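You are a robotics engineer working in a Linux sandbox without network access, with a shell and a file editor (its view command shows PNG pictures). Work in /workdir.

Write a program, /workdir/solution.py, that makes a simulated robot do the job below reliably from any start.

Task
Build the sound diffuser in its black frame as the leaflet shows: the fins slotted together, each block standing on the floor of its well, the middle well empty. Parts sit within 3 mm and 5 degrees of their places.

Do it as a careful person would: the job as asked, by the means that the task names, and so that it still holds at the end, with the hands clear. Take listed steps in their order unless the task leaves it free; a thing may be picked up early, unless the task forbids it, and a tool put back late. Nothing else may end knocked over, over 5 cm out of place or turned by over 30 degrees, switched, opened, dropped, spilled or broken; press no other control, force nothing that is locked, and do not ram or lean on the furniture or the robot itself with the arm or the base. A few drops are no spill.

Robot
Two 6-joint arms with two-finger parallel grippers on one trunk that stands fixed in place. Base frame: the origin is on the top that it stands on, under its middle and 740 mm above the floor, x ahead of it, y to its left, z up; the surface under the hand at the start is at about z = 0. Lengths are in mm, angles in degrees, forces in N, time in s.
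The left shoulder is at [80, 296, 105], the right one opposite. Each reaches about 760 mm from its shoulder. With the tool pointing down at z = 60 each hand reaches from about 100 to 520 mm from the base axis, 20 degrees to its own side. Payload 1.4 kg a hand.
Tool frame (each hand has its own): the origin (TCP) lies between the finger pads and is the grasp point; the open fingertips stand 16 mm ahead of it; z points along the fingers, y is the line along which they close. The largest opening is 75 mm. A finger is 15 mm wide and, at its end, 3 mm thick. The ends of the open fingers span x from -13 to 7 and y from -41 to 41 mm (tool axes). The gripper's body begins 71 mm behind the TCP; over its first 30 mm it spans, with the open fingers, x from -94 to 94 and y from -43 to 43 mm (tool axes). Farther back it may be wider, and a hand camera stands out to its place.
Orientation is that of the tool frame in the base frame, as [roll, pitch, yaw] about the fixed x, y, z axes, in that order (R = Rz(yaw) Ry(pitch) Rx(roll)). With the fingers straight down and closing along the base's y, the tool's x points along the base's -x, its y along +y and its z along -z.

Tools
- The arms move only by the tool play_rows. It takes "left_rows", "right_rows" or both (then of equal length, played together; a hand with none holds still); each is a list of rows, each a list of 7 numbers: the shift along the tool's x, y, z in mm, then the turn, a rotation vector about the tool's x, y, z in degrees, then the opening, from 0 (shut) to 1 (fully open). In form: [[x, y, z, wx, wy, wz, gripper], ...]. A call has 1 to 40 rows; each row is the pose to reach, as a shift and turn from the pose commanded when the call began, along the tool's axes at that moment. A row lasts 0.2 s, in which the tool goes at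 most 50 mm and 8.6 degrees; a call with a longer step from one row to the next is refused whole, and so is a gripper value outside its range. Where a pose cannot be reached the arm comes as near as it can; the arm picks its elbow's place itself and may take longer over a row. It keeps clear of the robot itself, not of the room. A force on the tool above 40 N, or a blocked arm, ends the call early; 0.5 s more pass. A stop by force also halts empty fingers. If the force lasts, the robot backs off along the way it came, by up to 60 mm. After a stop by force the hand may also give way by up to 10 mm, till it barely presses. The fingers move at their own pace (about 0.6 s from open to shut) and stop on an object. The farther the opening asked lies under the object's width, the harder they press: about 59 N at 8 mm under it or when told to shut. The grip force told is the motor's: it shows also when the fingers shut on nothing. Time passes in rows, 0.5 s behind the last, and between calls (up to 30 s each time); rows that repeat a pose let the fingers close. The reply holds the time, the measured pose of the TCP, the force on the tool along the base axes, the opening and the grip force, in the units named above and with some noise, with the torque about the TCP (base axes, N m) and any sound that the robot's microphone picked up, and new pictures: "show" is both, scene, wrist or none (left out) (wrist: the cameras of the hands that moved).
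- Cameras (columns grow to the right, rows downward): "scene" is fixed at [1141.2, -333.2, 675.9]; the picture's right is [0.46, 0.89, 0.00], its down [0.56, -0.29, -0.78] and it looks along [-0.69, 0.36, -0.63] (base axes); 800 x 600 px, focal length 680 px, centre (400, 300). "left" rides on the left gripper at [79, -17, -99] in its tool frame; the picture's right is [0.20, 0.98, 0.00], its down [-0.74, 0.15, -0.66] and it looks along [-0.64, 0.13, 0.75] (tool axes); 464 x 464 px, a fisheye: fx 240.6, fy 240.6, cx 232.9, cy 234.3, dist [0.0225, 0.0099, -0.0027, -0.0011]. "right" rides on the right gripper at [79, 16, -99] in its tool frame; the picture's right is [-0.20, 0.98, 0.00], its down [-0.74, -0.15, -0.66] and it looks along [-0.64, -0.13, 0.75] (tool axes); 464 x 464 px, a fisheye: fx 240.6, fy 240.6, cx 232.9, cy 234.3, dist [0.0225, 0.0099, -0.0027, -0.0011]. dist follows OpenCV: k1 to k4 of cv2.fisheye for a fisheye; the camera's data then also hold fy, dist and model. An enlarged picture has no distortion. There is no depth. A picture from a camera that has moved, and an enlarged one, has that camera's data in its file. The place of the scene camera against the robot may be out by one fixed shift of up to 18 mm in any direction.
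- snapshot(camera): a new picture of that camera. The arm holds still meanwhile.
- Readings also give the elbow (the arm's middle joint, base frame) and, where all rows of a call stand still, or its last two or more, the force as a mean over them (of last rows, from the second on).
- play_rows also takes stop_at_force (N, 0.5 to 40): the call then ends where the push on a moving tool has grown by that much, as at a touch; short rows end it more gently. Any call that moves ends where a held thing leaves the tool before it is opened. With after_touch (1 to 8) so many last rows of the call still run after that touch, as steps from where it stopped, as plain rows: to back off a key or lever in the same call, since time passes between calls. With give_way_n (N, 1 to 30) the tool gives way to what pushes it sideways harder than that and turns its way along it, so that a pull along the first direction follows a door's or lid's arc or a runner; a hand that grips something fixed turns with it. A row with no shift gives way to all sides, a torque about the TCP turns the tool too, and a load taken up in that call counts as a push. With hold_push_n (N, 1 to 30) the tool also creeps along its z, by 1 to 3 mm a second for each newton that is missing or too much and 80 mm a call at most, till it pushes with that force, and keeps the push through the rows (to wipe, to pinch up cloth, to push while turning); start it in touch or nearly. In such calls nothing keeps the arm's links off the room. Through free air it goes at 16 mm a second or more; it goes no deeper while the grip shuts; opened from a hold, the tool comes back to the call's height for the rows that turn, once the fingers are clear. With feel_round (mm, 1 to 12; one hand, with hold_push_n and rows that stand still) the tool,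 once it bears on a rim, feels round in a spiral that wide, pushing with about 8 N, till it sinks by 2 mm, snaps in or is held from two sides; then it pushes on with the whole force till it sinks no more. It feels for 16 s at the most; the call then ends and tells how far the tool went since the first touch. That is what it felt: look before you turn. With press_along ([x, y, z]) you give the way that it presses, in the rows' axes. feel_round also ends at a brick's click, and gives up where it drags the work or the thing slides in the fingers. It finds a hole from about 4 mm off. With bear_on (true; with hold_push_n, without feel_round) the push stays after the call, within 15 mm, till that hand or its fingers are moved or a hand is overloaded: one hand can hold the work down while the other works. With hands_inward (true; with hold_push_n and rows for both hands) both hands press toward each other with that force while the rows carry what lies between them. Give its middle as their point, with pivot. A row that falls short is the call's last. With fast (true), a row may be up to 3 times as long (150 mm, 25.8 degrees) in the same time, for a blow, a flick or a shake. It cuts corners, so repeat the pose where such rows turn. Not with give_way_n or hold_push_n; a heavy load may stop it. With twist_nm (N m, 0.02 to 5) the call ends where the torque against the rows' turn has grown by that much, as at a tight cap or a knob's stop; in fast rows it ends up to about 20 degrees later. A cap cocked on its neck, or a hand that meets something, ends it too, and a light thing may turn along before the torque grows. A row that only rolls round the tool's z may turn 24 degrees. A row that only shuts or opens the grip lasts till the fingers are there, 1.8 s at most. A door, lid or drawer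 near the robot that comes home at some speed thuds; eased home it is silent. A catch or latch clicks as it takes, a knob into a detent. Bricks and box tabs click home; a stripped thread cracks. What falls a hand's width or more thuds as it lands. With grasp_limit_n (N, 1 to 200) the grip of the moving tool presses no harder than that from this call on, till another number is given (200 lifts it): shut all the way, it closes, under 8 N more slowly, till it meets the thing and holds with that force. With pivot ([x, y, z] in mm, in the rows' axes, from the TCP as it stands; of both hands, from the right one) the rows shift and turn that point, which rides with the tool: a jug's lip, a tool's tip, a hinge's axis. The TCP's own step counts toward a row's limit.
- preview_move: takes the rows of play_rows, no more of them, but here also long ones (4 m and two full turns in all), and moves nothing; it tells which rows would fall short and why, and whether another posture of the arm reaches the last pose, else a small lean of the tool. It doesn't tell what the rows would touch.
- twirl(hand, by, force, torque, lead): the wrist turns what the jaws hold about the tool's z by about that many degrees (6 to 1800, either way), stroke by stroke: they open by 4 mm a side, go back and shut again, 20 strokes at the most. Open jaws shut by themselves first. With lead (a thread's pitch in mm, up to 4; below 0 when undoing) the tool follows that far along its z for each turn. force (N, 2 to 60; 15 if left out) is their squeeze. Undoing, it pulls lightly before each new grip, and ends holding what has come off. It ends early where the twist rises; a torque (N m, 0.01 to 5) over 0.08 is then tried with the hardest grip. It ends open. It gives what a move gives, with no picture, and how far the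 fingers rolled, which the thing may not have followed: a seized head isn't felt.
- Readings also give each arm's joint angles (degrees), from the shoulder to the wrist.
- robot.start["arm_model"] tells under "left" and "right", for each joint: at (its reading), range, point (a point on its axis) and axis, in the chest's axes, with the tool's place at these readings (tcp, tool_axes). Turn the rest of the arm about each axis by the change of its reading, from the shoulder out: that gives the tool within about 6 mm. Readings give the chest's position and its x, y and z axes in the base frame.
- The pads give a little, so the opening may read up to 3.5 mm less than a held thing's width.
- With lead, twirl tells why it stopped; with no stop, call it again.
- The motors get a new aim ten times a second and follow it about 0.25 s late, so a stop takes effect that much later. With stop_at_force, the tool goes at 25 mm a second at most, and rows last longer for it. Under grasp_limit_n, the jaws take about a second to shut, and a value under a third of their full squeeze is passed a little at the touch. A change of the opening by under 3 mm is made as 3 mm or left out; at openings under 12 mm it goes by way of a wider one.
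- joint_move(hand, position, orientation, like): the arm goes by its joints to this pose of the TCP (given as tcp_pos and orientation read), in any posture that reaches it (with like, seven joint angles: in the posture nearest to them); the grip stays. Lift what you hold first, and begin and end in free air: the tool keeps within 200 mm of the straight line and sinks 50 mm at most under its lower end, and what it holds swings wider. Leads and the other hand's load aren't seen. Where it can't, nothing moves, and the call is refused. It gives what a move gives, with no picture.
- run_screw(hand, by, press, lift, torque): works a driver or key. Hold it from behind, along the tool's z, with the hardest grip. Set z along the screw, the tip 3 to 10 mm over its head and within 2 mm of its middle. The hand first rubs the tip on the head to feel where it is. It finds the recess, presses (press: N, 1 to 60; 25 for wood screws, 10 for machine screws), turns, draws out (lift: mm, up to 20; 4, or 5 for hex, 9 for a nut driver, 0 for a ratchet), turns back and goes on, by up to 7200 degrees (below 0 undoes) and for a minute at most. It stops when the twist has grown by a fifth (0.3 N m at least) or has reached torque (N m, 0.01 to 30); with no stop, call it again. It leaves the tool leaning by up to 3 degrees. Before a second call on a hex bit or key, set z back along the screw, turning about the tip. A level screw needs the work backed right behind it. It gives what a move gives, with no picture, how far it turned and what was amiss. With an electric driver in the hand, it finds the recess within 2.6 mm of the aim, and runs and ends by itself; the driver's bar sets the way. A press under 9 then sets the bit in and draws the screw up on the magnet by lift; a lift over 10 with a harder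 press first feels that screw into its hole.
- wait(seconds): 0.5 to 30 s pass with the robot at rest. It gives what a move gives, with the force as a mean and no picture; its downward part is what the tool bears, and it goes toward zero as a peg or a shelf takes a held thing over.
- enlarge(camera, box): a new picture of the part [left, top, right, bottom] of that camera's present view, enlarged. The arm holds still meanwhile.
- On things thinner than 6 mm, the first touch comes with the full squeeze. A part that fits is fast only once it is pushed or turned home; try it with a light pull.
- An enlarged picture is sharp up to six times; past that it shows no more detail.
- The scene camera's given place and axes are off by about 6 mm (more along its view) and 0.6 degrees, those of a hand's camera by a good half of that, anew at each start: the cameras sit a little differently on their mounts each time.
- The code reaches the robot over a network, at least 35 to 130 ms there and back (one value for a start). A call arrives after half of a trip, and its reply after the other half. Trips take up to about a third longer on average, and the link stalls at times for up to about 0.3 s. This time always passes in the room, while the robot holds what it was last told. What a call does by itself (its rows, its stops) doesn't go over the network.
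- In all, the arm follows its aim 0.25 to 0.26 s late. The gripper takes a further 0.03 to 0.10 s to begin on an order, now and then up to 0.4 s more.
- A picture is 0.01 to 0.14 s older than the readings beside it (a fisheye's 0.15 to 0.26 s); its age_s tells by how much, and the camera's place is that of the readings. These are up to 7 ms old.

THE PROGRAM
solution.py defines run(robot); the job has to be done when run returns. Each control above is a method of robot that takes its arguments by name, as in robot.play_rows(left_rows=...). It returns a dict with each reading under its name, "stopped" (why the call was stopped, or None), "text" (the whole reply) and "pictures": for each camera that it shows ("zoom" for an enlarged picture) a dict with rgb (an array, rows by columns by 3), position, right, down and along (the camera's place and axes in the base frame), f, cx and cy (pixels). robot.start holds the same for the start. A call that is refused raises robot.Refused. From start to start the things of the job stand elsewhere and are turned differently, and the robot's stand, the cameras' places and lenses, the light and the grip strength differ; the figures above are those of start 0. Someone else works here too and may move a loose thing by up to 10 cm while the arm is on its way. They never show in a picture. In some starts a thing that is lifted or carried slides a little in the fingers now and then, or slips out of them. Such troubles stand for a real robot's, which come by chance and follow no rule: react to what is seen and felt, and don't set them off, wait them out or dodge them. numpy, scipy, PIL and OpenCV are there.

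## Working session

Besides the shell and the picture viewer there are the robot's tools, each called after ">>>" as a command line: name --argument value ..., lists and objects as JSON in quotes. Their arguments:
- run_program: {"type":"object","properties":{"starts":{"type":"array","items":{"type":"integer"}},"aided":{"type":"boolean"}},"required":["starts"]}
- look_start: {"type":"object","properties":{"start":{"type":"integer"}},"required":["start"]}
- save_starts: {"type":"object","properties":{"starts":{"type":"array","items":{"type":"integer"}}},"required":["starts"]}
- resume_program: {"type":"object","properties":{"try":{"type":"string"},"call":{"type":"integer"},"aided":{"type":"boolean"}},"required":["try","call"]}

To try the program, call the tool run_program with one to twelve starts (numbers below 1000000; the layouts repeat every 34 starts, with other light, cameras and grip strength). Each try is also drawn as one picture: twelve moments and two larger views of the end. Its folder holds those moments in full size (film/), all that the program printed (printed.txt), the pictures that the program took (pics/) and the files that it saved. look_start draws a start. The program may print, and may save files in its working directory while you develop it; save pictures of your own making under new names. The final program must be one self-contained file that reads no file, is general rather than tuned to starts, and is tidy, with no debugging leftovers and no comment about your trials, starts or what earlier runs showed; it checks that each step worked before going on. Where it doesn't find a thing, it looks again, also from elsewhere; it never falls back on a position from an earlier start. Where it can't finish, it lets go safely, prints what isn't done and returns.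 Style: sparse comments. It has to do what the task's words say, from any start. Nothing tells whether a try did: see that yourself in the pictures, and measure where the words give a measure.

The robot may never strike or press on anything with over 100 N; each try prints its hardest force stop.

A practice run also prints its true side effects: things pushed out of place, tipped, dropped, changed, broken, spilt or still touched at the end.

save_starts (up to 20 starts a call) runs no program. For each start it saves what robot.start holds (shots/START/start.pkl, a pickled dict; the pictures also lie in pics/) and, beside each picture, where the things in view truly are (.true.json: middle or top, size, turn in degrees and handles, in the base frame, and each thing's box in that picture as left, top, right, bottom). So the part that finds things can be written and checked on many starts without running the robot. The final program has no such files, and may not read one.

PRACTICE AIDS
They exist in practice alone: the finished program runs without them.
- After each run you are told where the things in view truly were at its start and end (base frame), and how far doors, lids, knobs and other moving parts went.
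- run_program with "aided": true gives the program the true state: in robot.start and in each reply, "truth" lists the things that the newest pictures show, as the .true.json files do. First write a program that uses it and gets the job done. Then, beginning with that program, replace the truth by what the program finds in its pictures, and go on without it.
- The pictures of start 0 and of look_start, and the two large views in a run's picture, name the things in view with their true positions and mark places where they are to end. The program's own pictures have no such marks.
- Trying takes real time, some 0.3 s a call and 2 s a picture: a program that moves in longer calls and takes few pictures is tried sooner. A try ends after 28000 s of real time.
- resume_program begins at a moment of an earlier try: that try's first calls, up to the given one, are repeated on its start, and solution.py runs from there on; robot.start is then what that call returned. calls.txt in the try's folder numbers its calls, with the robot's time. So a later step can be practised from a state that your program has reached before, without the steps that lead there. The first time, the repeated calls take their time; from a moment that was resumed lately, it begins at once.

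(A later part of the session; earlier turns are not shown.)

```bash
cd /workdir && ./build.sh && sed -n 318,496p src/job.py
```

```text
            if top > -0.5 and abs(T[2, 1]) < 0.5 and T[2, 2] < -0.3 and easy(way) and not self.failed_twice(T):
                clear = room(rise(T, T[2, 3] + 110, 22), hand_points(gap), others)
                q, stretch = joints(T)
                cost = abs(q[5]) / 8 + abs(q[4] - 90) / 3 + 5 * max(wanted - clear, 0) + max(30 - stretch, 0) / 2 + 2 * abs(roll)
                if clear > 0 and cost < best.get(tilt, (math.inf,))[0]:
                    best[tilt] = cost, turn
        return best

    def pick_grips(self, block, *without):
        """A lying block may also be taken askew, for the fingers roll it square as they shut."""
        rolls = (0,) if block.place[2, 2] > 0.9 else (0, -14, 14, -28, 28)
        return self.block_grips(block, [raised(block.place, 30), block.place], 56, 8, without, rolls)

    def take_block(self, block, picks, places):
        """Lift a block with the best grip that also serves where it goes, and name its sides as they will stand there."""
        arm = self.arm
        tilt = min(picks.keys() & places.keys(), key=lambda t: picks[t][0] + places[t][0] + abs(t - 10) / 2)
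        grip = picks[tilt][1] @ block_hold(block.kind, tilt)
        self.tried.append(block.place @ grip)
        arm.opening = 58
        arm.travel(within_reach(raised(block.place @ grip, 40)))
        self.check_part(arm.look(), block, 0.45 if block.place[2, 3] < 8 and block.place[2, 2] > 0.99 else 0.3, NUDGED)
        goal = block.place @ grip
        arm.line(moved(goal, 22 * (EZ - goal[2, 1] * goal[:3, 1])), goal, mm=8)
        self.shut_on(BLOCK)
        block.T = block.T @ picks[tilt][1] @ inv(places[tilt][1])
        self.attach(block)
        arm.lift(25)

    def free_spots(self, block, cloud, laid):
        """Places for a block on the table, outside that cloud, the roomiest first."""
        others, body = self.world.others(block), balls(shell(block.kind))
        spots = [planar(x, y, bearing((x, y))) @ laid
                 for x in range(150, 700, 15) for y in np.arange((self.rack.place @ STAND)[1, 3], 150, 15)]

        def merit(T):
            free = min(room([T], body, others, False), room([np.eye(4)], cloud, [Thing(block.kind, T)], False) + 20)
            return min(free, 45) - abs(radius_of(T) - 300) / 40

        return sorted((T for T in spots if 200 < radius_of(T) < 570), key=merit, reverse=True)[:60:4]

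    def put_block(self, block, T):
        self.arm.travel(self.carry(block, raised(T, 25)), 24)
        self.check_held(self.arm.look(), block)
        self.set_down(block, T, 52)
        self.arm.lift(35)

    def shift_block(self, block, spots):
        """Bring a block to the first of these places that a grip serves."""
        picks = self.pick_grips(block)
        for T in spots if picks else ():
            places = self.block_grips(block, [raised(T, 25), T], 52, 6)
            if picks.keys() & places.keys() and any(0 <= tilt < 70 for tilt in places):
                self.take_block(block, picks, places)
                self.put_block(block, T)
                return True
        return False

    def set_aside(self, block, cloud=NOTHING):
        """Stand a block at a free place. One that lies and can't be stood up at once is laid where it can."""
        return any(self.shift_block(block, self.free_spots(block, cloud, laid)) for laid in (np.eye(4), QUARTERS[1] @ lying(block.kind)))

    def way_in(self, seat):
        """Poses of a block, seen from its seat: leaning, it dips into the well, slides against the fins there and is righted."""
        def beside(d):
            return max([HEIGHT[t.kind] for t in self.seated(*HEIGHT) if math.dist(t.T[:3, 3], seat[:3, 3] + PITCH * d) < 15] + [44])

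        inner = np.r_[np.abs(seat[:2, 3]) < (1.5 * PITCH, 0.5 * PITCH), False]
        side = np.where(inner, [1 if beside(e) < beside(-e) else -1 for e in (EX, EY, EZ)], -np.sign(seat[:3, 3])) * (1, 1, 0)
        hover = max(map(beside, (EX, -EX, EY, -EY))) + 12
        steps = ((0, -4, hover, 0), (0, -4, 42, 7), (-3.5, -4, 38, 7), (-3.5, -4, 27, 7), (5.5, 5, 27, 7), (4, 4, 22, 1.5),
                 (1, 1, 12, 0), (0, 0, -8, 0))
        return [moved(turned(np.eye(4), np.cross(EZ, side * inner), lean, side * BLOCK / 2), side * np.where(inner, a, b) + z * EZ)
                for a, b, z, lean in steps]

    def seat_block(self, block, seat):
        arm, way = self.arm, self.way_in(seat)

        def at(step, shift=(0, 0, 0)):
            return self.carry(block, self.frame.place @ seat @ moved(step, shift))

        arm.travel(within_reach(raised(at(way[0]), 15)), 28)
        for shift, yaw in (((0, 0, 0), 0), ((1.5, 1.5, -2), 1.5), ((-1.5, -1.5, -2), -1.5)):
            self.watch(block, 8)
            arm.line(at(way[0], (0, 0, -6)), at(way[1]), mm=6, learn=0)
            self.watch(block)
            arm.line(*(at(planar(0, 0, yaw) @ step, shift) for step in way[2:]), mm=2.5, learn=0)
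            self.watch(block)
            if self.height_over(block, seat) < 6:
                return self.release(block, seat, 46)
            arm.line(raised(arm.place, 15), at(way[0]), mm=8)
        raise Trouble(f'a {block.kind} block does not go in')

    def release(self, part, seat, opening):
        """Let go of a part in its seat. If it is then seen to stand high, press it down once more."""
        arm, grip = self.arm, self.arm.place
        for again in range(3):
            if again:
                arm.line(raised(grip, 15), grip, mm=8)
                arm.grip(0)
                arm.line(raised(grip, -12), mm=3, learn=0)
            arm.line(arm.place, learn=0)
            arm.grip(opening)
            self.world.put(part, seat, self.frame, 0.3, 0.3)
            arm.lift(40)
            view = arm.look()
            self.check_frame(view)
            self.check_part(view, part, 0.2, ((0, 0, 4), (0, 2, 0)))
            if self.height_over(part, seat) < 3:
                return self.world.put(part, seat, self.frame, 0.3, 0.3)
        self.world.remove(part)
        raise Trouble(f'a {part.kind} part stays above its seat')

    def fill_well(self, kind, seat):
        for _ in range(4):
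            blocks = sorted(self.loose(kind), key=lambda b: radius_of(b.place))
            way = [self.frame.place @ seat @ step for step in self.way_in(seat)[:-1] + [np.eye(4)]]
            places = self.block_grips(blocks[0], way, 44, 3)
            for block in blocks:
                picks = self.pick_grips(block)
                if picks.keys() & places.keys():
                    self.take_block(block, picks, places)
                    return self.seat_block(block, seat)
            if self.frame_astray() and self.pick_grips(blocks[0]):
                self.move_frame(self.rack.place @ ASIDE)
            else:
                self.dig_out(blocks[0])
        raise Trouble(f'no grip brings a {kind} block into its well')

    def dig_out(self, block):
        """Set a block aside, after moving the neighbours or the frame that keep the fingers from it."""
        body = swept([block.place], balls(shell(block.kind)))

        def gap(thing):
            return room([np.eye(4)], body, [thing], False)

        for _ in range(4):
            if self.set_aside(block):
                return
            near = sorted((other for other in self.loose(*HEIGHT) if other is not block and gap(other) < 70), key=gap)
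            if self.pick_grips(block, *near):
                any(self.set_aside(other, body + (0, 0, 0, 70)) for other in near)
            elif body[:, 2].min() < 8 and self.pick_grips(block, self.frame, *near):
                goals = [self.frame.place @ turn @ planar(50, 0) @ inv(turn) for turn in QUARTERS]
                self.move_frame(max(goals, key=lambda T: gap(Thing('frame', T))), block)
        raise Trouble(f'a {block.kind} block is out of reach')

    # The frame

    def frame_astray(self):
        mm, degrees = apart(self.frame.place, self.rack.place @ ASIDE)
        return mm > 22 or degrees > 7

    def handles(self):
        """Grips on the frame's wall or on a part in it, with what they hold and its width."""
        for tilt in range(10, 56, 5):
            yield planar(0, 6 - FRAME_SIZE[1] / 2) @ hold(tilt, 0, FLOOR + 5), self.frame, 12
            for fin in self.seated('long'):
                yield fin.T @ middle_hold(tilt), fin, 4
            for block, quarter in itertools.product(self.seated(*HEIGHT), QUARTERS):
                yield block.T @ quarter @ block_hold(block.kind, tilt), block, BLOCK

    def clear(self, cloud):
        """Move the blocks that stand in this cloud of balls."""
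        cloud = cloud[cloud[:, 2] - cloud[:, 3] < HEIGHT['walnut'] + 15]
        for block in self.loose(*HEIGHT):
            if room([np.eye(4)], cloud, [block], False) < 8 and not self.set_aside(block, cloud):
                raise Trouble(f'a {block.kind} block is in the way')

    def move_frame(self, goal, *stuck):
        arm, frame = self.arm, self.frame
        way = [frame.place] + between(frame.place, goal, 25, 6)
        grip, width = choose((grip, width) for grip, part, width in self.handles()
                             if easy([raised(T @ grip, z) for T in (frame.place, goal) for z in (0, 40)])
                             and room([frame.place @ grip], hand_points(width + 14), [t for t in self.seated(*SHAPES) if t is not part]) > 3
                             and room([T @ grip for T in way], hand_points(width + 18), stuck) > 8)
        self.clear(np.vstack([self.fin_space(), swept(way[1:], balls(shell('frame'))), swept([T @ grip for T in way], hand_points(width))]))
        arm.opening = width + 18
        arm.travel(raised(frame.place @ grip, 40))
```

```bash
cd /workdir && cat src/arm.py src/space.py src/find.py
```

```text
# Moving the arm

MIRROR = np.diag([1.0, -1, 1, 1])
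OPEN, FULL_SQUEEZE = 75.0, 200


class Trouble(Exception):
    """A step did not work."""


def read_pose(reply, hand='right'):
    return pose(Rotation.from_euler('xyz', reply[hand + '_orientation'], degrees=True).as_matrix(), reply[hand + '_tcp_pos'])


def moved(T, d):
    return pose(None, d) @ T


def turned(T, axis, degrees, point):
    return pose(None, point) @ pose(rot(axis, degrees)) @ pose(None, -np.asarray(point)) @ T


def apart(A, B):
    return np.linalg.norm(A[:3, 3] - B[:3, 3]), np.linalg.norm(rotvec(A[:3, :3].T @ B[:3, :3]))


def between(A, B, mm=8.0, degrees=4.0):
    """Poses on the straight way from A to B, without A."""
    w = rotvec(B[:3, :3] @ A[:3, :3].T)
    n = math.ceil(max(*np.array(apart(A, B)) / (mm, degrees), 0.1))
    return [pose(rot(w, k / n) @ A[:3, :3], A[:3, 3] + (B[:3, 3] - A[:3, 3]) * k / n) for k in range(1, n + 1)]


def sweep(a, b, mm=28.0, degrees=5.5):
    """Postures on the way by the joints from a to b, without a."""
    n = 1
    while True:
        way = [a + (b - a) * k / n for k in range(n + 1)]
        poses = [chain(q)[0] for q in way]
        worst = np.max([np.array(apart(A, B)) / (mm, degrees) for A, B in zip(poses, poses[1:])])
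        if worst <= 1:
            return way[1:]
        n = max(n + 1, int(n * worst))


def rows_for(start, poses, opening):
    steps = [inv(start) @ T for T in poses]
    return [[float(v) for v in (*S[:3, 3], *rotvec(S[:3, :3]), opening / OPEN)] for S in steps]


def within_reach(T):
    """The pose nearest to T, leaning outward and drawn in as far as the arm needs."""
    for _ in range(60):
        q, stretch = joints(T)
        out = rot(EZ, q[0]) @ EX
        if stretch < 6:
            T = moved(T, -6 * out)
        elif q[3] > 82:
            T = turned(T, np.cross(out, EZ), 2, T[:3, 3])
        else:
            break
    return T


def rise(T, height, step=15.0):
    """Poses from T straight up to that height, leaning as the arm needs."""
    lift = max(height - T[2, 3], 0)
    return [T] + [within_reach(moved(T, (0, 0, z))) for z in np.linspace(0, lift, 1 + math.ceil(lift / step))[1:]]


def easy(poses, stretch=10.0):
    """Whether the arm reaches these poses with something to spare."""
    return all(left > stretch and (q > LOW + 6).all() and (q < HIGH - 6).all() and cramp(T, q) > 12
               for T, (q, left) in zip(poses, map(joints, poses)))


def park_left(robot):
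    """Raise the idle left hand above everything on the table."""
    start = read_pose(robot.start, 'left')
    x, y, z = start[:3, 3]
    way = [joints(MIRROR @ start @ MIRROR)[0]]
    for p, tilt in (((min(x, 300), -y, z + 25), 10), ((300, -300, 320), 40), ((360, -320, 400), 55)):
        way += sweep(way[-1], joints(within_reach(pose(tool_axes(0, tilt), p)))[0])
    robot.play_rows(left_rows=rows_for(start, [MIRROR @ chain(q)[0] @ MIRROR for q in way[1:]], OPEN))


class Arm:
    """The right arm. Friction makes each joint trail its aim, so the aim leads by what was last found."""

    def __init__(self, robot, world):
        self.robot, self.world, self.reply = robot, world, robot.start
        self.aim, self.opening = world.q.copy(), OPEN
        self.lead = np.array([[-0.25, -0.9, -0.75, -0.5, -0.45, -0.33], [0.25, 0.9, 0.4, 0.7, 0.45, 0.33]])

    @property
    def place(self):
        return self.world.hand.place

    @property
    def load(self):
        return next((t for t in self.world.things if t.parent is self.world.hand), None)

    def outline(self):
        """Balls round the hand and its load, in the tool frame."""
        load = [balls(apply(self.load.T, shell(self.load.kind)))] if self.load else []
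        return np.vstack([hand_points(round(max(self.world.gap, self.opening)))] + load)

    def call(self, control, **arguments):
        try:
            self.reply = getattr(self.robot, control)(**arguments)
        except self.robot.Refused as refusal:
            raise Trouble(str(refusal))
        self.world.follow(read_pose(self.reply))
        self.world.gap = self.reply['right_finger_gap']
        return self.reply

    def anchor(self):
        """Give the arm an absolute aim where it stands, in free air."""
        T = self.world.reading
        angles = Rotation.from_matrix(T[:3, :3]).as_euler('xyz', degrees=True)
        aim = self.world.q.copy()
        self.call('joint_move', hand='right', position=T[:3, 3].tolist(), orientation=angles.tolist())
        self.aim = aim

    def play(self, aims, squeeze=FULL_SQUEEZE, **how):
        way = [self.aim]
        for q in aims:
            way += sweep(way[-1], q, 47, 8.2)
        while len(way) > 1:
            part, way = way[1:41], way[40:]
            rows = rows_for(chain(self.aim)[0], [chain(q)[0] for q in part], self.opening)
            reply = self.call('play_rows', right_rows=rows, grasp_limit_n=squeeze, **how)
            if reply['stopped'] or 'right hand out of reach' in reply['text']:
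                self.aim = self.world.q.copy()
                raise Trouble(reply['stopped'] or 'the arm fell short')
            self.aim = part[-1]

    def run(self, way, learn=0.2, **how):
        """Bring the readings through these postures."""
        aims, last = [], self.world.q
        slack, travel = np.clip(self.aim - last, *(1.4 * self.lead)), np.zeros(6)
        for q in way:
            step = np.where(np.abs(q - last) > 0.12, q - last, 0)
            travel = np.where(step * travel < 0, 0, travel) + step
            slack = np.where(step, self.lead[np.int32(step > 0), range(6)], slack)
            last = last + step
            aims.append(last + slack)
        for q in way[:-1]:
            self.world.pass_by(q)
        self.play(aims, **how)
        gain = learn * (np.abs(travel) > 1.5)
        self.lead[np.int32(travel > 0), range(6)] += gain * np.clip(last - self.world.q, -0.5, 0.5)

    def reaches(self, T):
        q = self.world.readings_for(T)
        return joints(T)[1] > 0 and (q > LOW).all() and (q < HIGH).all() and cramp(T, q) > 0

    def posture(self, T):
        if not self.reaches(T):
            raise Trouble('a pose is out of reach')
        return self.world.readings_for(T)

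    def line(self, *poses, mm=12.0, **how):
        way, last = [], self.place
        for T in poses:
            way, last = way + between(last, T, mm), T
        self.run([self.posture(T) for T in way], **how)

    def creep(self, T):
        """Go slowly to a pose near the end of the arm's reach, and lower the shoulder if the hand has stuck above it."""
        self.line(T, T, T, mm=3, learn=0)
        for _ in range(3):
            high = (self.place - T)[2, 3]
            if high > 2.5:
                step = np.eye(6)[1] * math.degrees(min(high - 1, 5) / math.dist(T[:2, 3], SHOULDER[:2]))
                self.play([self.aim + step * k for k in (0.33, 0.67, 1, 1)])

    def lift(self, mm):
        self.line(*rise(self.place, self.place[2, 3] + mm)[1:], mm=16, learn=0)

    def travel(self, goal, margin=16.0):
        """Go up, over and down again, as low as keeps the hand and its load clear of everything."""
        world, start, shape = self.world, self.place, self.outline()
        others = world.others(world.hand)
        for least in (margin, margin / 2, 3):
            for height in np.arange(min(start[2, 3], goal[2, 3]), 420, 15):
                up, down = rise(start, height), rise(goal, height)[::-1]
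                if not all(map(self.reaches, up[1:] + down)):
                    break
                over = sweep(world.readings_for(up[-1]), world.readings_for(down[0]))
                poses = [world.base @ chain(q + world.basis @ world.errors)[0] for q in over]
                if room([up[-1]] + poses, shape, others) > least and min(map(cramp, poses, over)) > 5:
                    return self.run([self.posture(T) for T in up[1:]] + over + [self.posture(T) for T in down[1:]])
        raise Trouble('there is no free way')

    def grip(self, opening):
        self.opening = opening
        self.play([self.aim])
        return self.world.gap

    def look(self):
        self.play([self.aim], show='wrist')
        return self.world.view(self.reply['pictures']['right'])
# Free room

def frame_bounds():
    x, y = FRAME_SIZE[0] / 2, FRAME_SIZE[1] / 2
    return [((-x, -y, 0), (x, y, FLOOR)), ((-x, -y, 0), (x, 12 - y, RIM)), ((-x, y - 12, 0), (x, y, RIM)),
            ((-x, -y, 0), (12 - x, y, RIM)), ((x - 12, -y, 0), (x, y, RIM))]


def extent(kind):
    corners = np.concatenate([s.corners for s in SHAPES[kind]])
    return corners.min(0), corners.max(0)


BOUNDS = {kind: np.array(frame_bounds() if kind == 'frame' else [extent(kind)]) for kind in SHAPES}
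LEFT_ARM = np.eye(4), np.array([(-20, 235, 0), (135, 370, 400)])


@functools.cache
def hand_points(gap):
    """Balls (x, y, z, radius) in the tool frame that outline the fingers, the hand's body and the camera."""
    points = []
    for z in (16, 11, 5, -3, -10, -18, -26, -34, -42, -50, -58, -68):
        back, thick = (np.interp(-z, (-16, -5, 18, 42, 58), v) for v in ((-5, -13, -23, -48, -94), (3, 5, 10, 18, 24)))
        points += [(x, s * y, z, 0) for x in np.linspace(back, 6, 3 - int(back / 20)) for y in (gap / 2, gap / 2 + thick) for s in (-1, 1)]
    points += [(x, y, z, 8) for x in np.linspace(-88, 2, 6) for y in np.linspace(-38, 38, 5) for z in (-76, -110, -150)
               if z == -76 or x in (-88, 2) or abs(y) == 38]
    points += [(*CAMERA, 18.5), (60, 12, -112, 12), (40, 8, -124, 12), (20, 4, -136, 12), (-44, 0, -175, 45)]
    return np.array(points, float)


@functools.cache
def shell(kind):
    """Points on the box round a thing."""
    low, high = extent(kind)
    grid = np.stack(np.meshgrid(*(np.linspace(a, b, 2 + int((b - a) / 14)) for a, b in zip(low, high))), -1).reshape(-1, 3)
    return grid[(np.isclose(grid, low) | np.isclose(grid, high)).any(1)]


def core(kind):
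    """A ball well inside a thing."""
    low, high = extent(kind)
    return np.array([(*(low + high) / 2, (high - low).min() / 3)])


def balls(points):
    return np.pad(points, ((0, 0), (0, 1)))


def swept(poses, shape):
    return np.vstack([np.column_stack([apply(T, shape[:, :3]), shape[:, 3]]) for T in poses] or [shape[:0]])


def room(poses, shape, things, table=True):
    """The least distance between a shape of balls, taken through these poses, and the things, the trunk or the table."""
    cloud = swept(poses, shape)
    P, radius = cloud[:, :3], cloud[:, 3]
    least = (np.hypot(P[:, 0], P[:, 1]) - np.interp(P[:, 2], (45, 52, 95, 110), (46, 32, 32, 16)) - radius).min(initial=100)
    if table:
        least = (P[:, 2] - radius).min(initial=least)
    for T, (low, high) in [LEFT_ARM] + [(t.place, b) for t in things for b in BOUNDS[t.kind]]:
        over = np.abs(apply(inv(T), P) - (low + high) / 2) - (high - low) / 2
        least = (np.linalg.norm(np.maximum(over, 0), axis=1) + np.minimum(over.max(1), 0) - radius).min(initial=least)
    return least
# Finding things by their colour

BOX_EDGES = np.array([s for s in np.ndindex(3, 3, 3) if s.count(1) == 1]) - 1


def covered(view, bodies):
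    """Which pixels show one of these bodies."""
    w, h = view.size // 3
    uv = (np.stack(np.meshgrid(np.arange(w), np.arange(h)), -1).reshape(-1, 2) + 0.5) * view.size / (w, h) - 0.5
    hit = cast(view.T[:3, 3], view.rays(uv), bodies)[0][:, 0] >= 0
    mask = np.float32(hit | ~view.shows(uv, 0)).reshape(h, w)
    return cv2.resize(mask, tuple(view.size)) > 0.4


def likeness(view):
    """For each material, how likely each pixel shows it. Tones count from the table's, the bluest thing in sight."""
    tone = tones(view.rgb)
    lit = tone[tone[..., 0] > 3.8]
    tone = tone - np.median(lit[lit[:, 1] < np.percentile(lit[:, 1], 8) + 0.08], 0)
    odds = {m: np.exp(-0.5 * (((tone - t) / (0.38, 0.07 + 0.07 * t[1], 0.035 + 0.12 * abs(t[2]))) ** 2).sum(2))
            for m, t in TONE.items()}
    total = sum(odds.values()) + 0.01
    return {m: np.float32(odd / total) for m, odd in odds.items()}


def lookup(view, image, P):
    uv = np.rint(view.project(P)).astype(int)
    return image[np.clip(uv[..., 1], 0, image.shape[0] - 1), np.clip(uv[..., 0], 0, image.shape[1] - 1)]


def fill_score(view, like, axes, centres, half, band):
    """How well boxes with these axes and centres fill an outline of their colour."""
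    points = BOX_EDGES[:, None] + (BOX_EDGES == 0)[:, None] * np.array([-0.75, -0.25, 0.25, 0.75])[:, None]
    outline = ((view.T[:3, 3] - centres)[:, None] @ axes * BOX_EDGES > half).sum(2) == 1
    inner, outer = (lookup(view, like, centres[:, None, None] + (points * h) @ axes.swapaxes(1, 2)[:, None]).mean(2)
                    for h in (np.maximum(half - band, 0), half + band))
    return ((inner - 0.7 * outer) * outline).sum(1) / np.maximum(outline.sum(1), 1)


def spot(view, like, hidden, size, band, area):
    """Scores and poses on the table where a box of this size fills an outline of its colour."""
    half = np.array(size) / 2
    like = np.where(hidden, np.float32(0.4), like)
    centres = np.array([(x, y, half[2]) for x in np.arange(*area[:2], band) for y in np.arange(*area[2:], band)])
    centres = centres[view.shows(view.project(centres)) & (lookup(view, cv2.blur(like * ~hidden, (5, 5)), centres) > 0.35)]
    found = []
    for yaw in np.arange(0, 90 if size[0] == size[1] else 180, 90 / math.ceil(max(half[:2]) * 1.6 / band)):
        score = fill_score(view, like, rot(EZ, yaw)[None], centres, half, band)
        found += [(s, *c[:2], yaw) for s, c in zip(score, centres) if s > 0.25]
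    best = []
    for f in sorted(found, reverse=True):
        if all(math.dist(f[1:3], b[1:3]) > max(min(half[:2]), 15) for b in best):
            best.append(f)
    return [(score, planar(x, y, yaw)) for score, x, y, yaw in best]


def spot_tumbled(sights, size, area):
    """The score and pose of a box that may lie anyhow, from several views, each with the likeness of its colour."""
    rng, half = np.random.default_rng(0), np.array(size) / 2
    grid = np.mgrid[area[0]:area[1]:8, area[2]:area[3]:8, half.min():150:8].reshape(3, -1).T
    votes = sum(lookup(view, cv2.blur(like, (9, 9)), grid) for view, like in sights)
    centres = np.repeat(grid[np.argsort(-votes)[:300]], 40, 0)
    turns = Rotation.from_quat(rng.standard_normal((len(centres), 4)))
    centres = centres + turns.apply(rng.uniform(-1, 1, centres.shape) * (half - half.min()))
    lever = np.sqrt(half @ half - half ** 2)
    for step in (10, 8, 8, 6, 6, 5, 5, 4, 4, 3, 3, 2, 1.5, 1, 0):
        axes = turns.as_matrix()
        centres[:, 2] = np.maximum(centres[:, 2], np.abs(axes[:, 2]) @ half)
        score = np.mean([fill_score(view, like, axes, centres, half, max(step, 3.5)) for view, like in sights], 0)
        best = np.repeat(np.argsort(-score)[:100], 15)
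        centres = centres[best] + rng.normal(0, step / 2, (len(best), 3))
        turns = turns[best] * Rotation.from_rotvec(rng.normal(0, step / lever, (len(best), 3)))
    return score.max(), pose(turns[0].as_matrix(), centres[0]) @ planar(0, 0, 0, -half[2])


def spot_leaflet(view, like):
    """The score and pose of the leaning leaflet, by the white border along its foot and up its sides."""
    lean = pose(rot(EX, -30))
    border = np.array([(x, 0, 0, 0, 0, 1) for x in range(-180, 181, 40)] + [(210 * s, 0, z, -s, 0, 0) for s in (-1, 1) for z in (15, 35, 55)])
    feet = np.array([(x, y, 0) for x in range(400, 850, 6) for y in range(0, 300, 4)])
    best = []
    for yaw in range(-40, 41, 2):
        inner, outer = (lookup(view, like, feet[:, None] + apply(planar(0, 0, yaw) @ lean, border[:, :3] + d * border[:, 3:])) for d in (5, -6))
        score = (inner - outer).mean(1)
        best.append((score.max(), planar(*feet[score.argmax(), :2], yaw) @ lean))
    return max(best, key=lambda b: b[0])
```

```bash
cd /workdir && cat src/kin.py src/shapes.py src/world.py
```

```text
"""Builds the sound diffuser with the right arm and its hand camera.

Things are found by their colour and then tracked by fitting their edges. The frame is drawn aside so that the hand
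reaches the rack, filled in the leaflet's order and pushed back. Lengths are in mm, angles in degrees.
"""
import collections
import contextlib
import functools
import itertools
import math

import cv2
import numpy as np
from scipy.spatial import ConvexHull
from scipy.spatial.transform import Rotation

# Poses and the arm's kinematics

EX, EY, EZ = np.eye(3)


def rot(axis, degrees):
    return cv2.Rodrigues(np.asarray(axis, float) * math.radians(degrees))[0]


def pose(R=None, p=(0, 0, 0)):
    T = np.eye(4)
    if R is not None:
        T[:3, :3] = R
    T[:3, 3] = p
    return T


def inv(T):
    return pose(T[:3, :3].T, -T[:3, :3].T @ T[:3, 3])


def apply(T, P):
    return np.asarray(P, float) @ T[:3, :3].T + T[:3, 3]


def rotvec(R):
    return np.degrees(Rotation.from_matrix(R).as_rotvec())


def tool_axes(heading, tilt):
    """Fingers leaning by tilt from straight down toward heading, closing on a level line."""
    return rot(EZ, heading) @ rot(EY, -tilt) @ np.diag([-1.0, 1.0, -1.0])


SHOULDER, CAMERA = np.array([60.0, -300, 105]), (79.0, 16.0, -99.0)
LOW = np.array([-148, -88, 14, -88, 2, -118.0])
HIGH = np.array([173, 118, 170, 88, 178, 118.0])


def joints(T):
    """The right arm's joint angles for a tool pose, and the stretch (mm) left in it."""
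    x, z = T[:3, 0], T[:3, 2]
    w = T[:3, 3] - 166.3 * z - 44 * x - SHOULDER
    az = math.atan2(w[1], w[0])
    er = np.array([math.cos(az), math.sin(az), 0])
    et = np.array([-er[1], er[0], 0])
    lean = math.atan2(z @ er, -z[2])
    r = math.hypot(w[0], w[1]) - 20 - 74 * math.sin(lean)
    h = w[2] + 74 * math.cos(lean)
    d = math.hypot(r, h)
    a, b = 264.0, 252.24
    bend = math.acos(np.clip((d * d - a * a - b * b) / (2 * a * b), -1, 1))
    q2 = math.degrees(math.atan2(r, h) - math.atan2(b * math.sin(bend), a + b * math.cos(bend)))
    q3 = math.degrees(bend) + 13.76
    q4 = 180 - math.degrees(lean) - q2 - q3
    q5 = 90 - math.degrees(math.asin(np.clip(z @ et, -1, 1)))
    x0 = -(math.cos(lean) * er + math.sin(lean) * EZ)
    q6 = math.degrees(math.atan2(np.cross(x0, x) @ z, x0 @ x))
    return np.array([math.degrees(az), q2, q3, q4, q5, q6]), a + b - d


def cramp(T, q):
    """How far the hand and its camera are from meeting the arm's own foot and shoulder."""
    out = rot(EZ, q[0]) @ EX
    upper = math.sin(math.radians(q[1])) * out + math.cos(math.radians(q[1])) * EZ
    camera = apply(T, CAMERA)
    from_foot = np.linalg.norm(camera - np.clip(camera, (20, -400, 0), (100, -200, 20))) - 52
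    camera -= SHOULDER + 20 * out
    from_upper = np.linalg.norm(camera - max(camera @ upper, 0) * upper) - 67
    radius = math.dist(T[:2, 3], SHOULDER[:2])
    return min(from_foot, from_upper, radius - 120, max(3 * (145 - q[2]), radius - 190))


def chain(q):
    """The right arm at these angles: the tool's pose, and each joint's axis and a point on it."""
    points = np.array([(60, -300, 64), (80, -300, 105), (80, -300, 369), (325, -300, 429), (325, -300, 355), (325, -300, 355.0)])
    axes = np.array([EZ, EY, EY, EY, -EX, -EZ])
    T = np.eye(4)
    for i, turn in enumerate(np.asarray(q) - (0, 0, 90, 90, 90, 0)):
        points[i], axes[i] = apply(T, points[i]), T[:3, :3] @ axes[i]
        T = pose(None, points[i]) @ pose(rot(axes[i], turn)) @ pose(None, -points[i]) @ T
    return T @ pose(tool_axes(0, 0), (281, -300, 188.7)), axes, points
# Shapes

PITCH, FLOOR, RIM, FIN_HEIGHT, BLOCK = 41.0, 18.0, 36.0, 34.0, 36.0
FRAME_SIZE = (225.0, 143.0)
RACK_SIZE = (100.0, 230.0)
RACK_FLOOR, RACK_TOP = 5.0, 14.0
HEIGHT = {'maple': 50.0, 'bamboo': 68.0, 'padauk': 86.0, 'walnut': 104.0}
LENGTH = {'long': 210.0, 'short': 128.0}
TONE = {'table': (0, 0, 0), 'black': (-0.75, 0.27, -0.01), 'fin': (-0.23, 0.84, 0.07), 'maple': (0.2, 0.53, 0.04),
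        'bamboo': (-0.25, 1.37, 0.26), 'padauk': (-0.55, 1.35, -0.23), 'walnut': (-0.78, 0.8, -0.03),
        'paper': (0.45, 0.3, 0.0)}
MATERIALS = list(TONE) + ['hand']


class Solid:
    """A convex body: its corners, its face planes (n.p <= d) and its edges."""

    def __init__(self, corners):
        self.corners = np.array(corners, float)
        eq = np.unique(np.round(ConvexHull(self.corners).equations, 6), axis=0)
        self.n, self.d = eq[:, :3], -eq[:, 3]
        on = (np.abs(self.corners @ self.n.T - self.d) < 1e-3).astype(int)
        i, j = np.nonzero(np.triu(on @ on.T >= 2, 1))
        self.edges = np.stack([self.corners[i], self.corners[j]], 1)


def box(xs, ys, zs):
    return Solid([(x, y, z) for x in xs for y in ys for z in zs])


def tooth(a, b, foot, end, across, along_x=True, cut=(1.5, 1.5)):
    """A strip from a to b whose free end has chamfered corners."""
    back = math.copysign(1, foot - end)
    outline = {(a, foot), (b, foot), (a, end + back * cut[0]), (a + cut[0], end),
               (b, end + back * cut[1]), (b - cut[1], end)}
    return Solid([(u, v, z) if along_x else (v, u, z) for u, z in outline for v in across])


def spans(half, wells, slot=4.5):
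    """The stretches between the slots of a row of wells."""
    cuts = [(i - (wells - 2) / 2) * PITCH for i in range(wells - 1)]
    return list(zip([-half] + [c + slot / 2 for c in cuts], [c - slot / 2 for c in cuts] + [half]))


def frame_solids():
    x, y = FRAME_SIZE[0] / 2, FRAME_SIZE[1] / 2
    solids = [box((-x, x), (-y, y), (0, FLOOR))]
    for s in (-1, 1):
        solids += [box((-x, x), (s * (y - 7), s * y), (FLOOR, RIM)), box((s * (x - 7), s * x), (7 - y, y - 7), (FLOOR, RIM))]
        solids += [tooth(a, b, FLOOR, RIM, (s * (y - 12), s * (y - 7))) for a, b in spans(x - 7, 5)]
        solids += [tooth(a, b, FLOOR, RIM, (s * (x - 12), s * (x - 7)), False) for a, b in spans(y - 12, 3)]
    return solids


def fin_solids(kind):
    half, mid = LENGTH[kind] / 2, FIN_HEIGHT / 2
    wells, spine, end = (5, 0, FIN_HEIGHT) if kind == 'long' else (3, FIN_HEIGHT, 0)
    return [box((-half, half), (-2, 2), (spine, mid))] + [tooth(a, b, mid, end, (-2, 2)) for a, b in spans(half, wells)]


RACK_SLOTS = [(k - 2.5) * 38.0 for k in range(6)]


def rack_solids():
    x, y = RACK_SIZE[0] / 2, RACK_SIZE[1] / 2
    bars = zip([-y] + [s + 2.5 for s in RACK_SLOTS], [s - 2.5 for s in RACK_SLOTS] + [y])
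    return [box((-x, x), (-y, y), (0, RACK_FLOOR))] + [box((-x, x), ys, (RACK_FLOOR, RACK_TOP)) for ys in bars]


def hand_solids(gap, grow=0.0):
    """Fingers and body in the tool frame."""
    solids = [box((-96 - grow, 10 + grow), (-46 - grow, 46 + grow), (-170, -66 + grow))]
    for s in (-1, 1):
        for levels in (((16, -5, 3), (5, -13, 5), (-18, -23, 10)), ((-18, -23, 10), (-42, -48, 18)),
                       ((-42, -48, 18), (-58, -94, 24), (-71, -94, 24))):
            solids.append(Solid([(x, s * y, z + grow * (z > 10)) for z, back, thick in levels
                                 for x in (back - grow, 7 + grow) for y in (gap / 2 - grow, gap / 2 + thick + grow)]))
    return solids


def tip_solids(gap):
    return [Solid([(x, s * (gap / 2 + y), z) for z, back, thick in ((16, -5, 2.75), (-6, -24, 6.65))
                   for x in (back, 6) for y in (0, thick)]) for s in (-1, 1)]


SHAPES = {'frame': frame_solids(), 'rack': rack_solids(), 'long': fin_solids('long'), 'short': fin_solids('short'),
          'leaflet': [box((-210, 210), (0, 4), (0, 297))], **{kind: [box((-18, 18), (-18, 18), (0, h))] for kind, h in HEIGHT.items()}}
MATERIAL = {'frame': 'black', 'rack': 'fin', 'long': 'fin', 'short': 'fin', 'leaflet': 'paper', **{kind: kind for kind in HEIGHT}}
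# What is known of the scene

def adjoint(T):
    return about(T[:3, 3]) @ np.kron(np.eye(2), T[:3, :3])


def planar(x, y, yaw=0.0, z=0.0):
    return pose(rot(EZ, yaw), (x, y, z))


def yaw_of(T):
    return math.degrees(math.atan2(T[1, 0], T[0, 0]))


def untwist(T):
    return np.r_[T[:3, 3], np.radians(rotvec(T[:3, :3]))]


def variances(mm, degrees):
    return np.r_[np.ones(3) * mm, np.ones(3) * np.radians(degrees)] ** 2


def level_sigmas(T, mm, degrees):
    """Sigmas, along its own axes, of a thing that may shift and turn on a level surface."""
    up = np.rint(np.abs(T[2, :3]))
    return mm * (1 - up), degrees * up


def error_basis(q, play):
    """How far each joint truly stands from its reading: per offset, per give under weight and per backlash."""
    T, axes, points = chain(q)
    masses = [((points[1] + points[2]) / 2, 1.5), ((points[2] + points[3]) / 2, 1.0), (points[3], 0.45),
              (points[4], 0.4), (apply(T, (-44, 0, -100)), 0.7)]
    torque = [sum(m * np.cross(p - points[i], -0.00981 * EZ) @ axes[i] for p, m in masses[max(i - 1, 0):]) for i in range(6)]
    return np.hstack([np.eye(6), np.diag(torque)[:, 1:], np.diag(-play)[:, [0, 4]]])


class Thing:
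    """Something rigid at T in its parent's frame, or in the base frame if it has none."""

    def __init__(self, kind, T, parent=None):
        self.kind, self.T, self.parent, self.slot = kind, T, parent, None

    @property
    def place(self):
        return self.T if self.parent is None else self.parent.place @ self.T

    def rides_on(self, other):
        return self is other or self.parent is not None and self.parent.rides_on(other)


class World:
    """A Kalman filter over the arm's errors, the hand camera's mount and the places of all things."""

    WANDER = variances(1.1, 0.22)
    BIAS = 0.3

    def __init__(self, reading, mount):
        self.errors = np.r_[np.zeros(6), 0.03, 0.3, 0, 0, 0, 0.14, 0.07]
        self.P = np.diag(np.r_[0.01, 1.5, 2.5, 2, 1.5, 2, 0.1, 0.35, 0.5, 0.4, 0.4, 0.05, 0.05] ** 2)
        self.nodes, self.things, self.spare = [], [], []
        self.reading, self.gap = reading, 75.0
        self.q, self.play = joints(reading)[0], np.zeros(6)
        self.stand = self.add('stand', planar(*SHOULDER[:2]), None, (0, 0, 6), (0.7, 0.9, 0))
        self.flange = Thing('flange', reading, self.stand)
        self.hand = self.add('hand', np.eye(4), self.flange, 0.9, 0.18)
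        self.camera = self.add('camera', mount, self.hand, (3, 3, 5), 0.3)
        self.follow(reading)

    def add(self, kind, T, parent, mm, degrees):
        thing = Thing(kind, T, parent)
        if not self.spare:
            self.spare.append(slice(len(self.P), len(self.P) + 6))
            self.P = np.pad(self.P, (0, 6))
        thing.slot = self.spare.pop()
        self.nodes.append(thing)
        if kind in SHAPES:
            self.things.append(thing)
        self.put(thing, T, parent, mm, degrees)
        return thing

    def remove(self, thing):
        self.things.remove(thing)
        self.nodes.remove(thing)
        self.spare.append(thing.slot)

    def others(self, *things):
        return [t for t in self.things if not any(t.rides_on(thing) for thing in things)]

    def put(self, thing, T, parent, mm, degrees):
        """Give a thing a new place, with sigmas along its own axes."""
        thing.T, thing.parent = T, parent
        self.P[thing.slot] = self.P[:, thing.slot] = 0
        self.loosen(thing, mm, degrees)

    def leave(self, thing, T, mm, degrees):
        """The hand has left a thing on the table at T, so the thing shares the hand's error."""
        self.put(thing, T, None, 0, 0)
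        share = np.diag(np.concatenate((mm, degrees)) > 0) @ adjoint(inv(T)) @ self.jacobian(self.hand)
        self.P[thing.slot] = share @ self.P
        self.P[:, thing.slot] = self.P @ share.T
        self.loosen(thing, mm, degrees)

    def loosen(self, thing, mm, degrees):
        self.P[thing.slot, thing.slot] += np.diag(variances(mm, degrees))

    def pass_by(self, q):
        self.play = np.clip(self.play + (q - self.q) / 0.14, -1, 1)
        self.q = q

    def follow(self, reading):
        """Take in a new reading of the tool's pose."""
        step = inv(self.reading) @ reading
        way = np.linalg.norm(step[:3, 3]) + 3 * np.linalg.norm(rotvec(step[:3, :3]))
        keep, s = math.exp(-way / 200 - 0.05 * min(way / 3, 1)), self.hand.slot
        self.hand.T = twist(keep * untwist(self.hand.T))
        self.P[s] *= keep
        self.P[:, s] *= keep
        self.P[s, s] += (1 - keep ** 2) * np.diag(self.WANDER)
        self.reading = reading
        self.pass_by(joints(reading)[0])
        self.basis = error_basis(self.q, self.play)
        self.place_flange()

    def place_flange(self):
        T, axes, points = chain(self.q + self.basis @ self.errors)
        self.base = self.stand.T @ planar(*-SHOULDER[:2])
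        self.flange.T = planar(*-SHOULDER[:2]) @ T
        self.arm_jacobian = adjoint(self.base) @ np.radians(np.vstack([np.cross(points, axes).T, axes.T])) @ self.basis

    def readings_for(self, T):
        """The joint readings at which the tool truly stands at T, with the backlash as it lies now."""
        keep = math.exp(-np.linalg.norm(T[:3, 3] - self.hand.place[:3, 3]) / 200)
        q = true = joints(inv(self.base) @ T @ twist(-keep * untwist(self.hand.T)))[0]
        for _ in range(2):
            q = true - error_basis(q, self.play) @ self.errors
        return q

    def jacobian(self, thing):
        J = np.zeros((6, len(self.P)))
        while thing is not None:
            if thing is self.flange:
                J[:, :len(self.errors)] = self.arm_jacobian
            else:
                J[:, thing.slot] = adjoint(thing.place)
            thing = thing.parent
        return J

    def shift(self, x):
        self.errors = self.errors + x[:len(self.errors)]
        for node in self.nodes:
            node.T = node.T @ twist(x[node.slot])
        self.place_flange()

    def view(self, pic):
        view = View(pic)
        view.T = self.camera.place
        return view

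    def bodies(self, things=None):
        return [(t.place, SHAPES[t.kind], MATERIAL[t.kind]) for t in (self.things if things is None else things)] + [
            (self.hand.place, hand_solids(self.gap, 1.0), 'hand')]

    def noise(self, view, T, solids):
        """What it does to a fit that a body's edges all lie a part of a pixel off."""
        corners = apply(T, np.concatenate([s.corners for s in solids]))
        ray = corners.mean(0) - view.T[:3, 3]
        far, size = np.linalg.norm(ray), np.linalg.norm(corners.std(0))
        mm = self.BIAS * far / view.f
        axes = np.linalg.svd(ray[None])[2].T
        return spread(pose(axes, corners.mean(0)), (mm * far / size, mm, mm), math.degrees(mm / size))

    def fit(self, view, thing, doubt=None):
        """Fit a thing, with what rides on it, to the picture. The belief stays as it is.

        A doubt is how far the thing may have moved: mm and degrees along its own axes or, as plain numbers, on the level."""
        view.T = self.camera.place
        if doubt and np.isscalar(doubt[0]):
            doubt = level_sigmas(thing.place, *doubt)
        if thing is self.hand:
            bodies, moving = [(thing.place, tip_solids(self.gap), 'black')], [0]
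        else:
            bodies = self.bodies()
            moving = [i for i, t in enumerate(self.things) if t.rides_on(thing)]
        H = self.jacobian(thing) - self.jacobian(self.camera)
        noise = self.noise(view, *bodies[moving[0]][:2])
        S = H @ self.P @ H.T + noise
        if doubt is not None:
            S = S + spread(thing.place, *doubt)
        fit = Fit(view, bodies, moving, S)
        fit.thing, fit.noise, fit.doubt = thing, noise, doubt
        return fit

    def believe(self, fit):
        thing, I = fit.thing, np.eye(6)
        if fit.doubt is not None:
            self.loosen(thing, *fit.doubt)
        seen = inv(self.camera.place) @ fit.D @ thing.place
        blur = adjoint(fit.D @ thing.place).T @ np.linalg.inv(I + fit.info @ fit.noise)
        info, pull = blur @ fit.info @ adjoint(fit.D @ thing.place), blur @ fit.pull
        done = np.zeros(len(self.P))
        for _ in range(4):
            H = adjoint(inv(thing.place)) @ (self.jacobian(thing) - self.jacobian(self.camera))
            gain = self.P @ H.T @ np.linalg.inv(I + info @ H @ self.P @ H.T)
            miss = untwist(inv(thing.place) @ self.camera.place @ seen)
            step = gain @ (pull + info @ (miss + H @ done)) - done
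            self.shift(step)
            done += step
        self.P = self.P - gain @ info @ H @ self.P
        self.P = (self.P + self.P.T) / 2

    def best_fit(self, view, thing, doubt=None, gain=0.03):
        """The doubt counts only if it makes the fit better by the gain."""
        fits = [self.fit(view, thing)] + ([self.fit(view, thing, doubt)] if doubt else [])
        return max(fits, key=lambda f: f.quality - gain * bool(f.doubt))

    def accept(self, view, fit, least):
        if fit.quality > least:
            self.believe(fit)
        view.T = self.camera.place
        return fit.quality > least

    def observe(self, view, thing, least=0.25, doubt=None, gain=0.03):
        return self.accept(view, self.best_fit(view, thing, doubt, gain), least)

    def seek(self, view, thing, guesses, least, doubt=None):
        """Take in a thing that stands near one of these places in its parent's frame, but not inside another thing."""
        old, fits = thing.T, []
        for thing.T in guesses:
            fit = self.fit(view, thing, doubt)
            fit.quality *= room([fit.D @ thing.place], core(thing.kind), self.others(thing), False) > 0
            fits.append((fit, thing.T))
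        fit, T = max(fits, key=lambda f: f[0].quality)
        thing.T = T if fit.quality > least else old
        # A guess comes from the picture, so it must tell nothing about the arm.
        fit.doubt = doubt and tuple(5 * np.array(d) for d in fit.doubt)
        return self.accept(view, fit, least)
```

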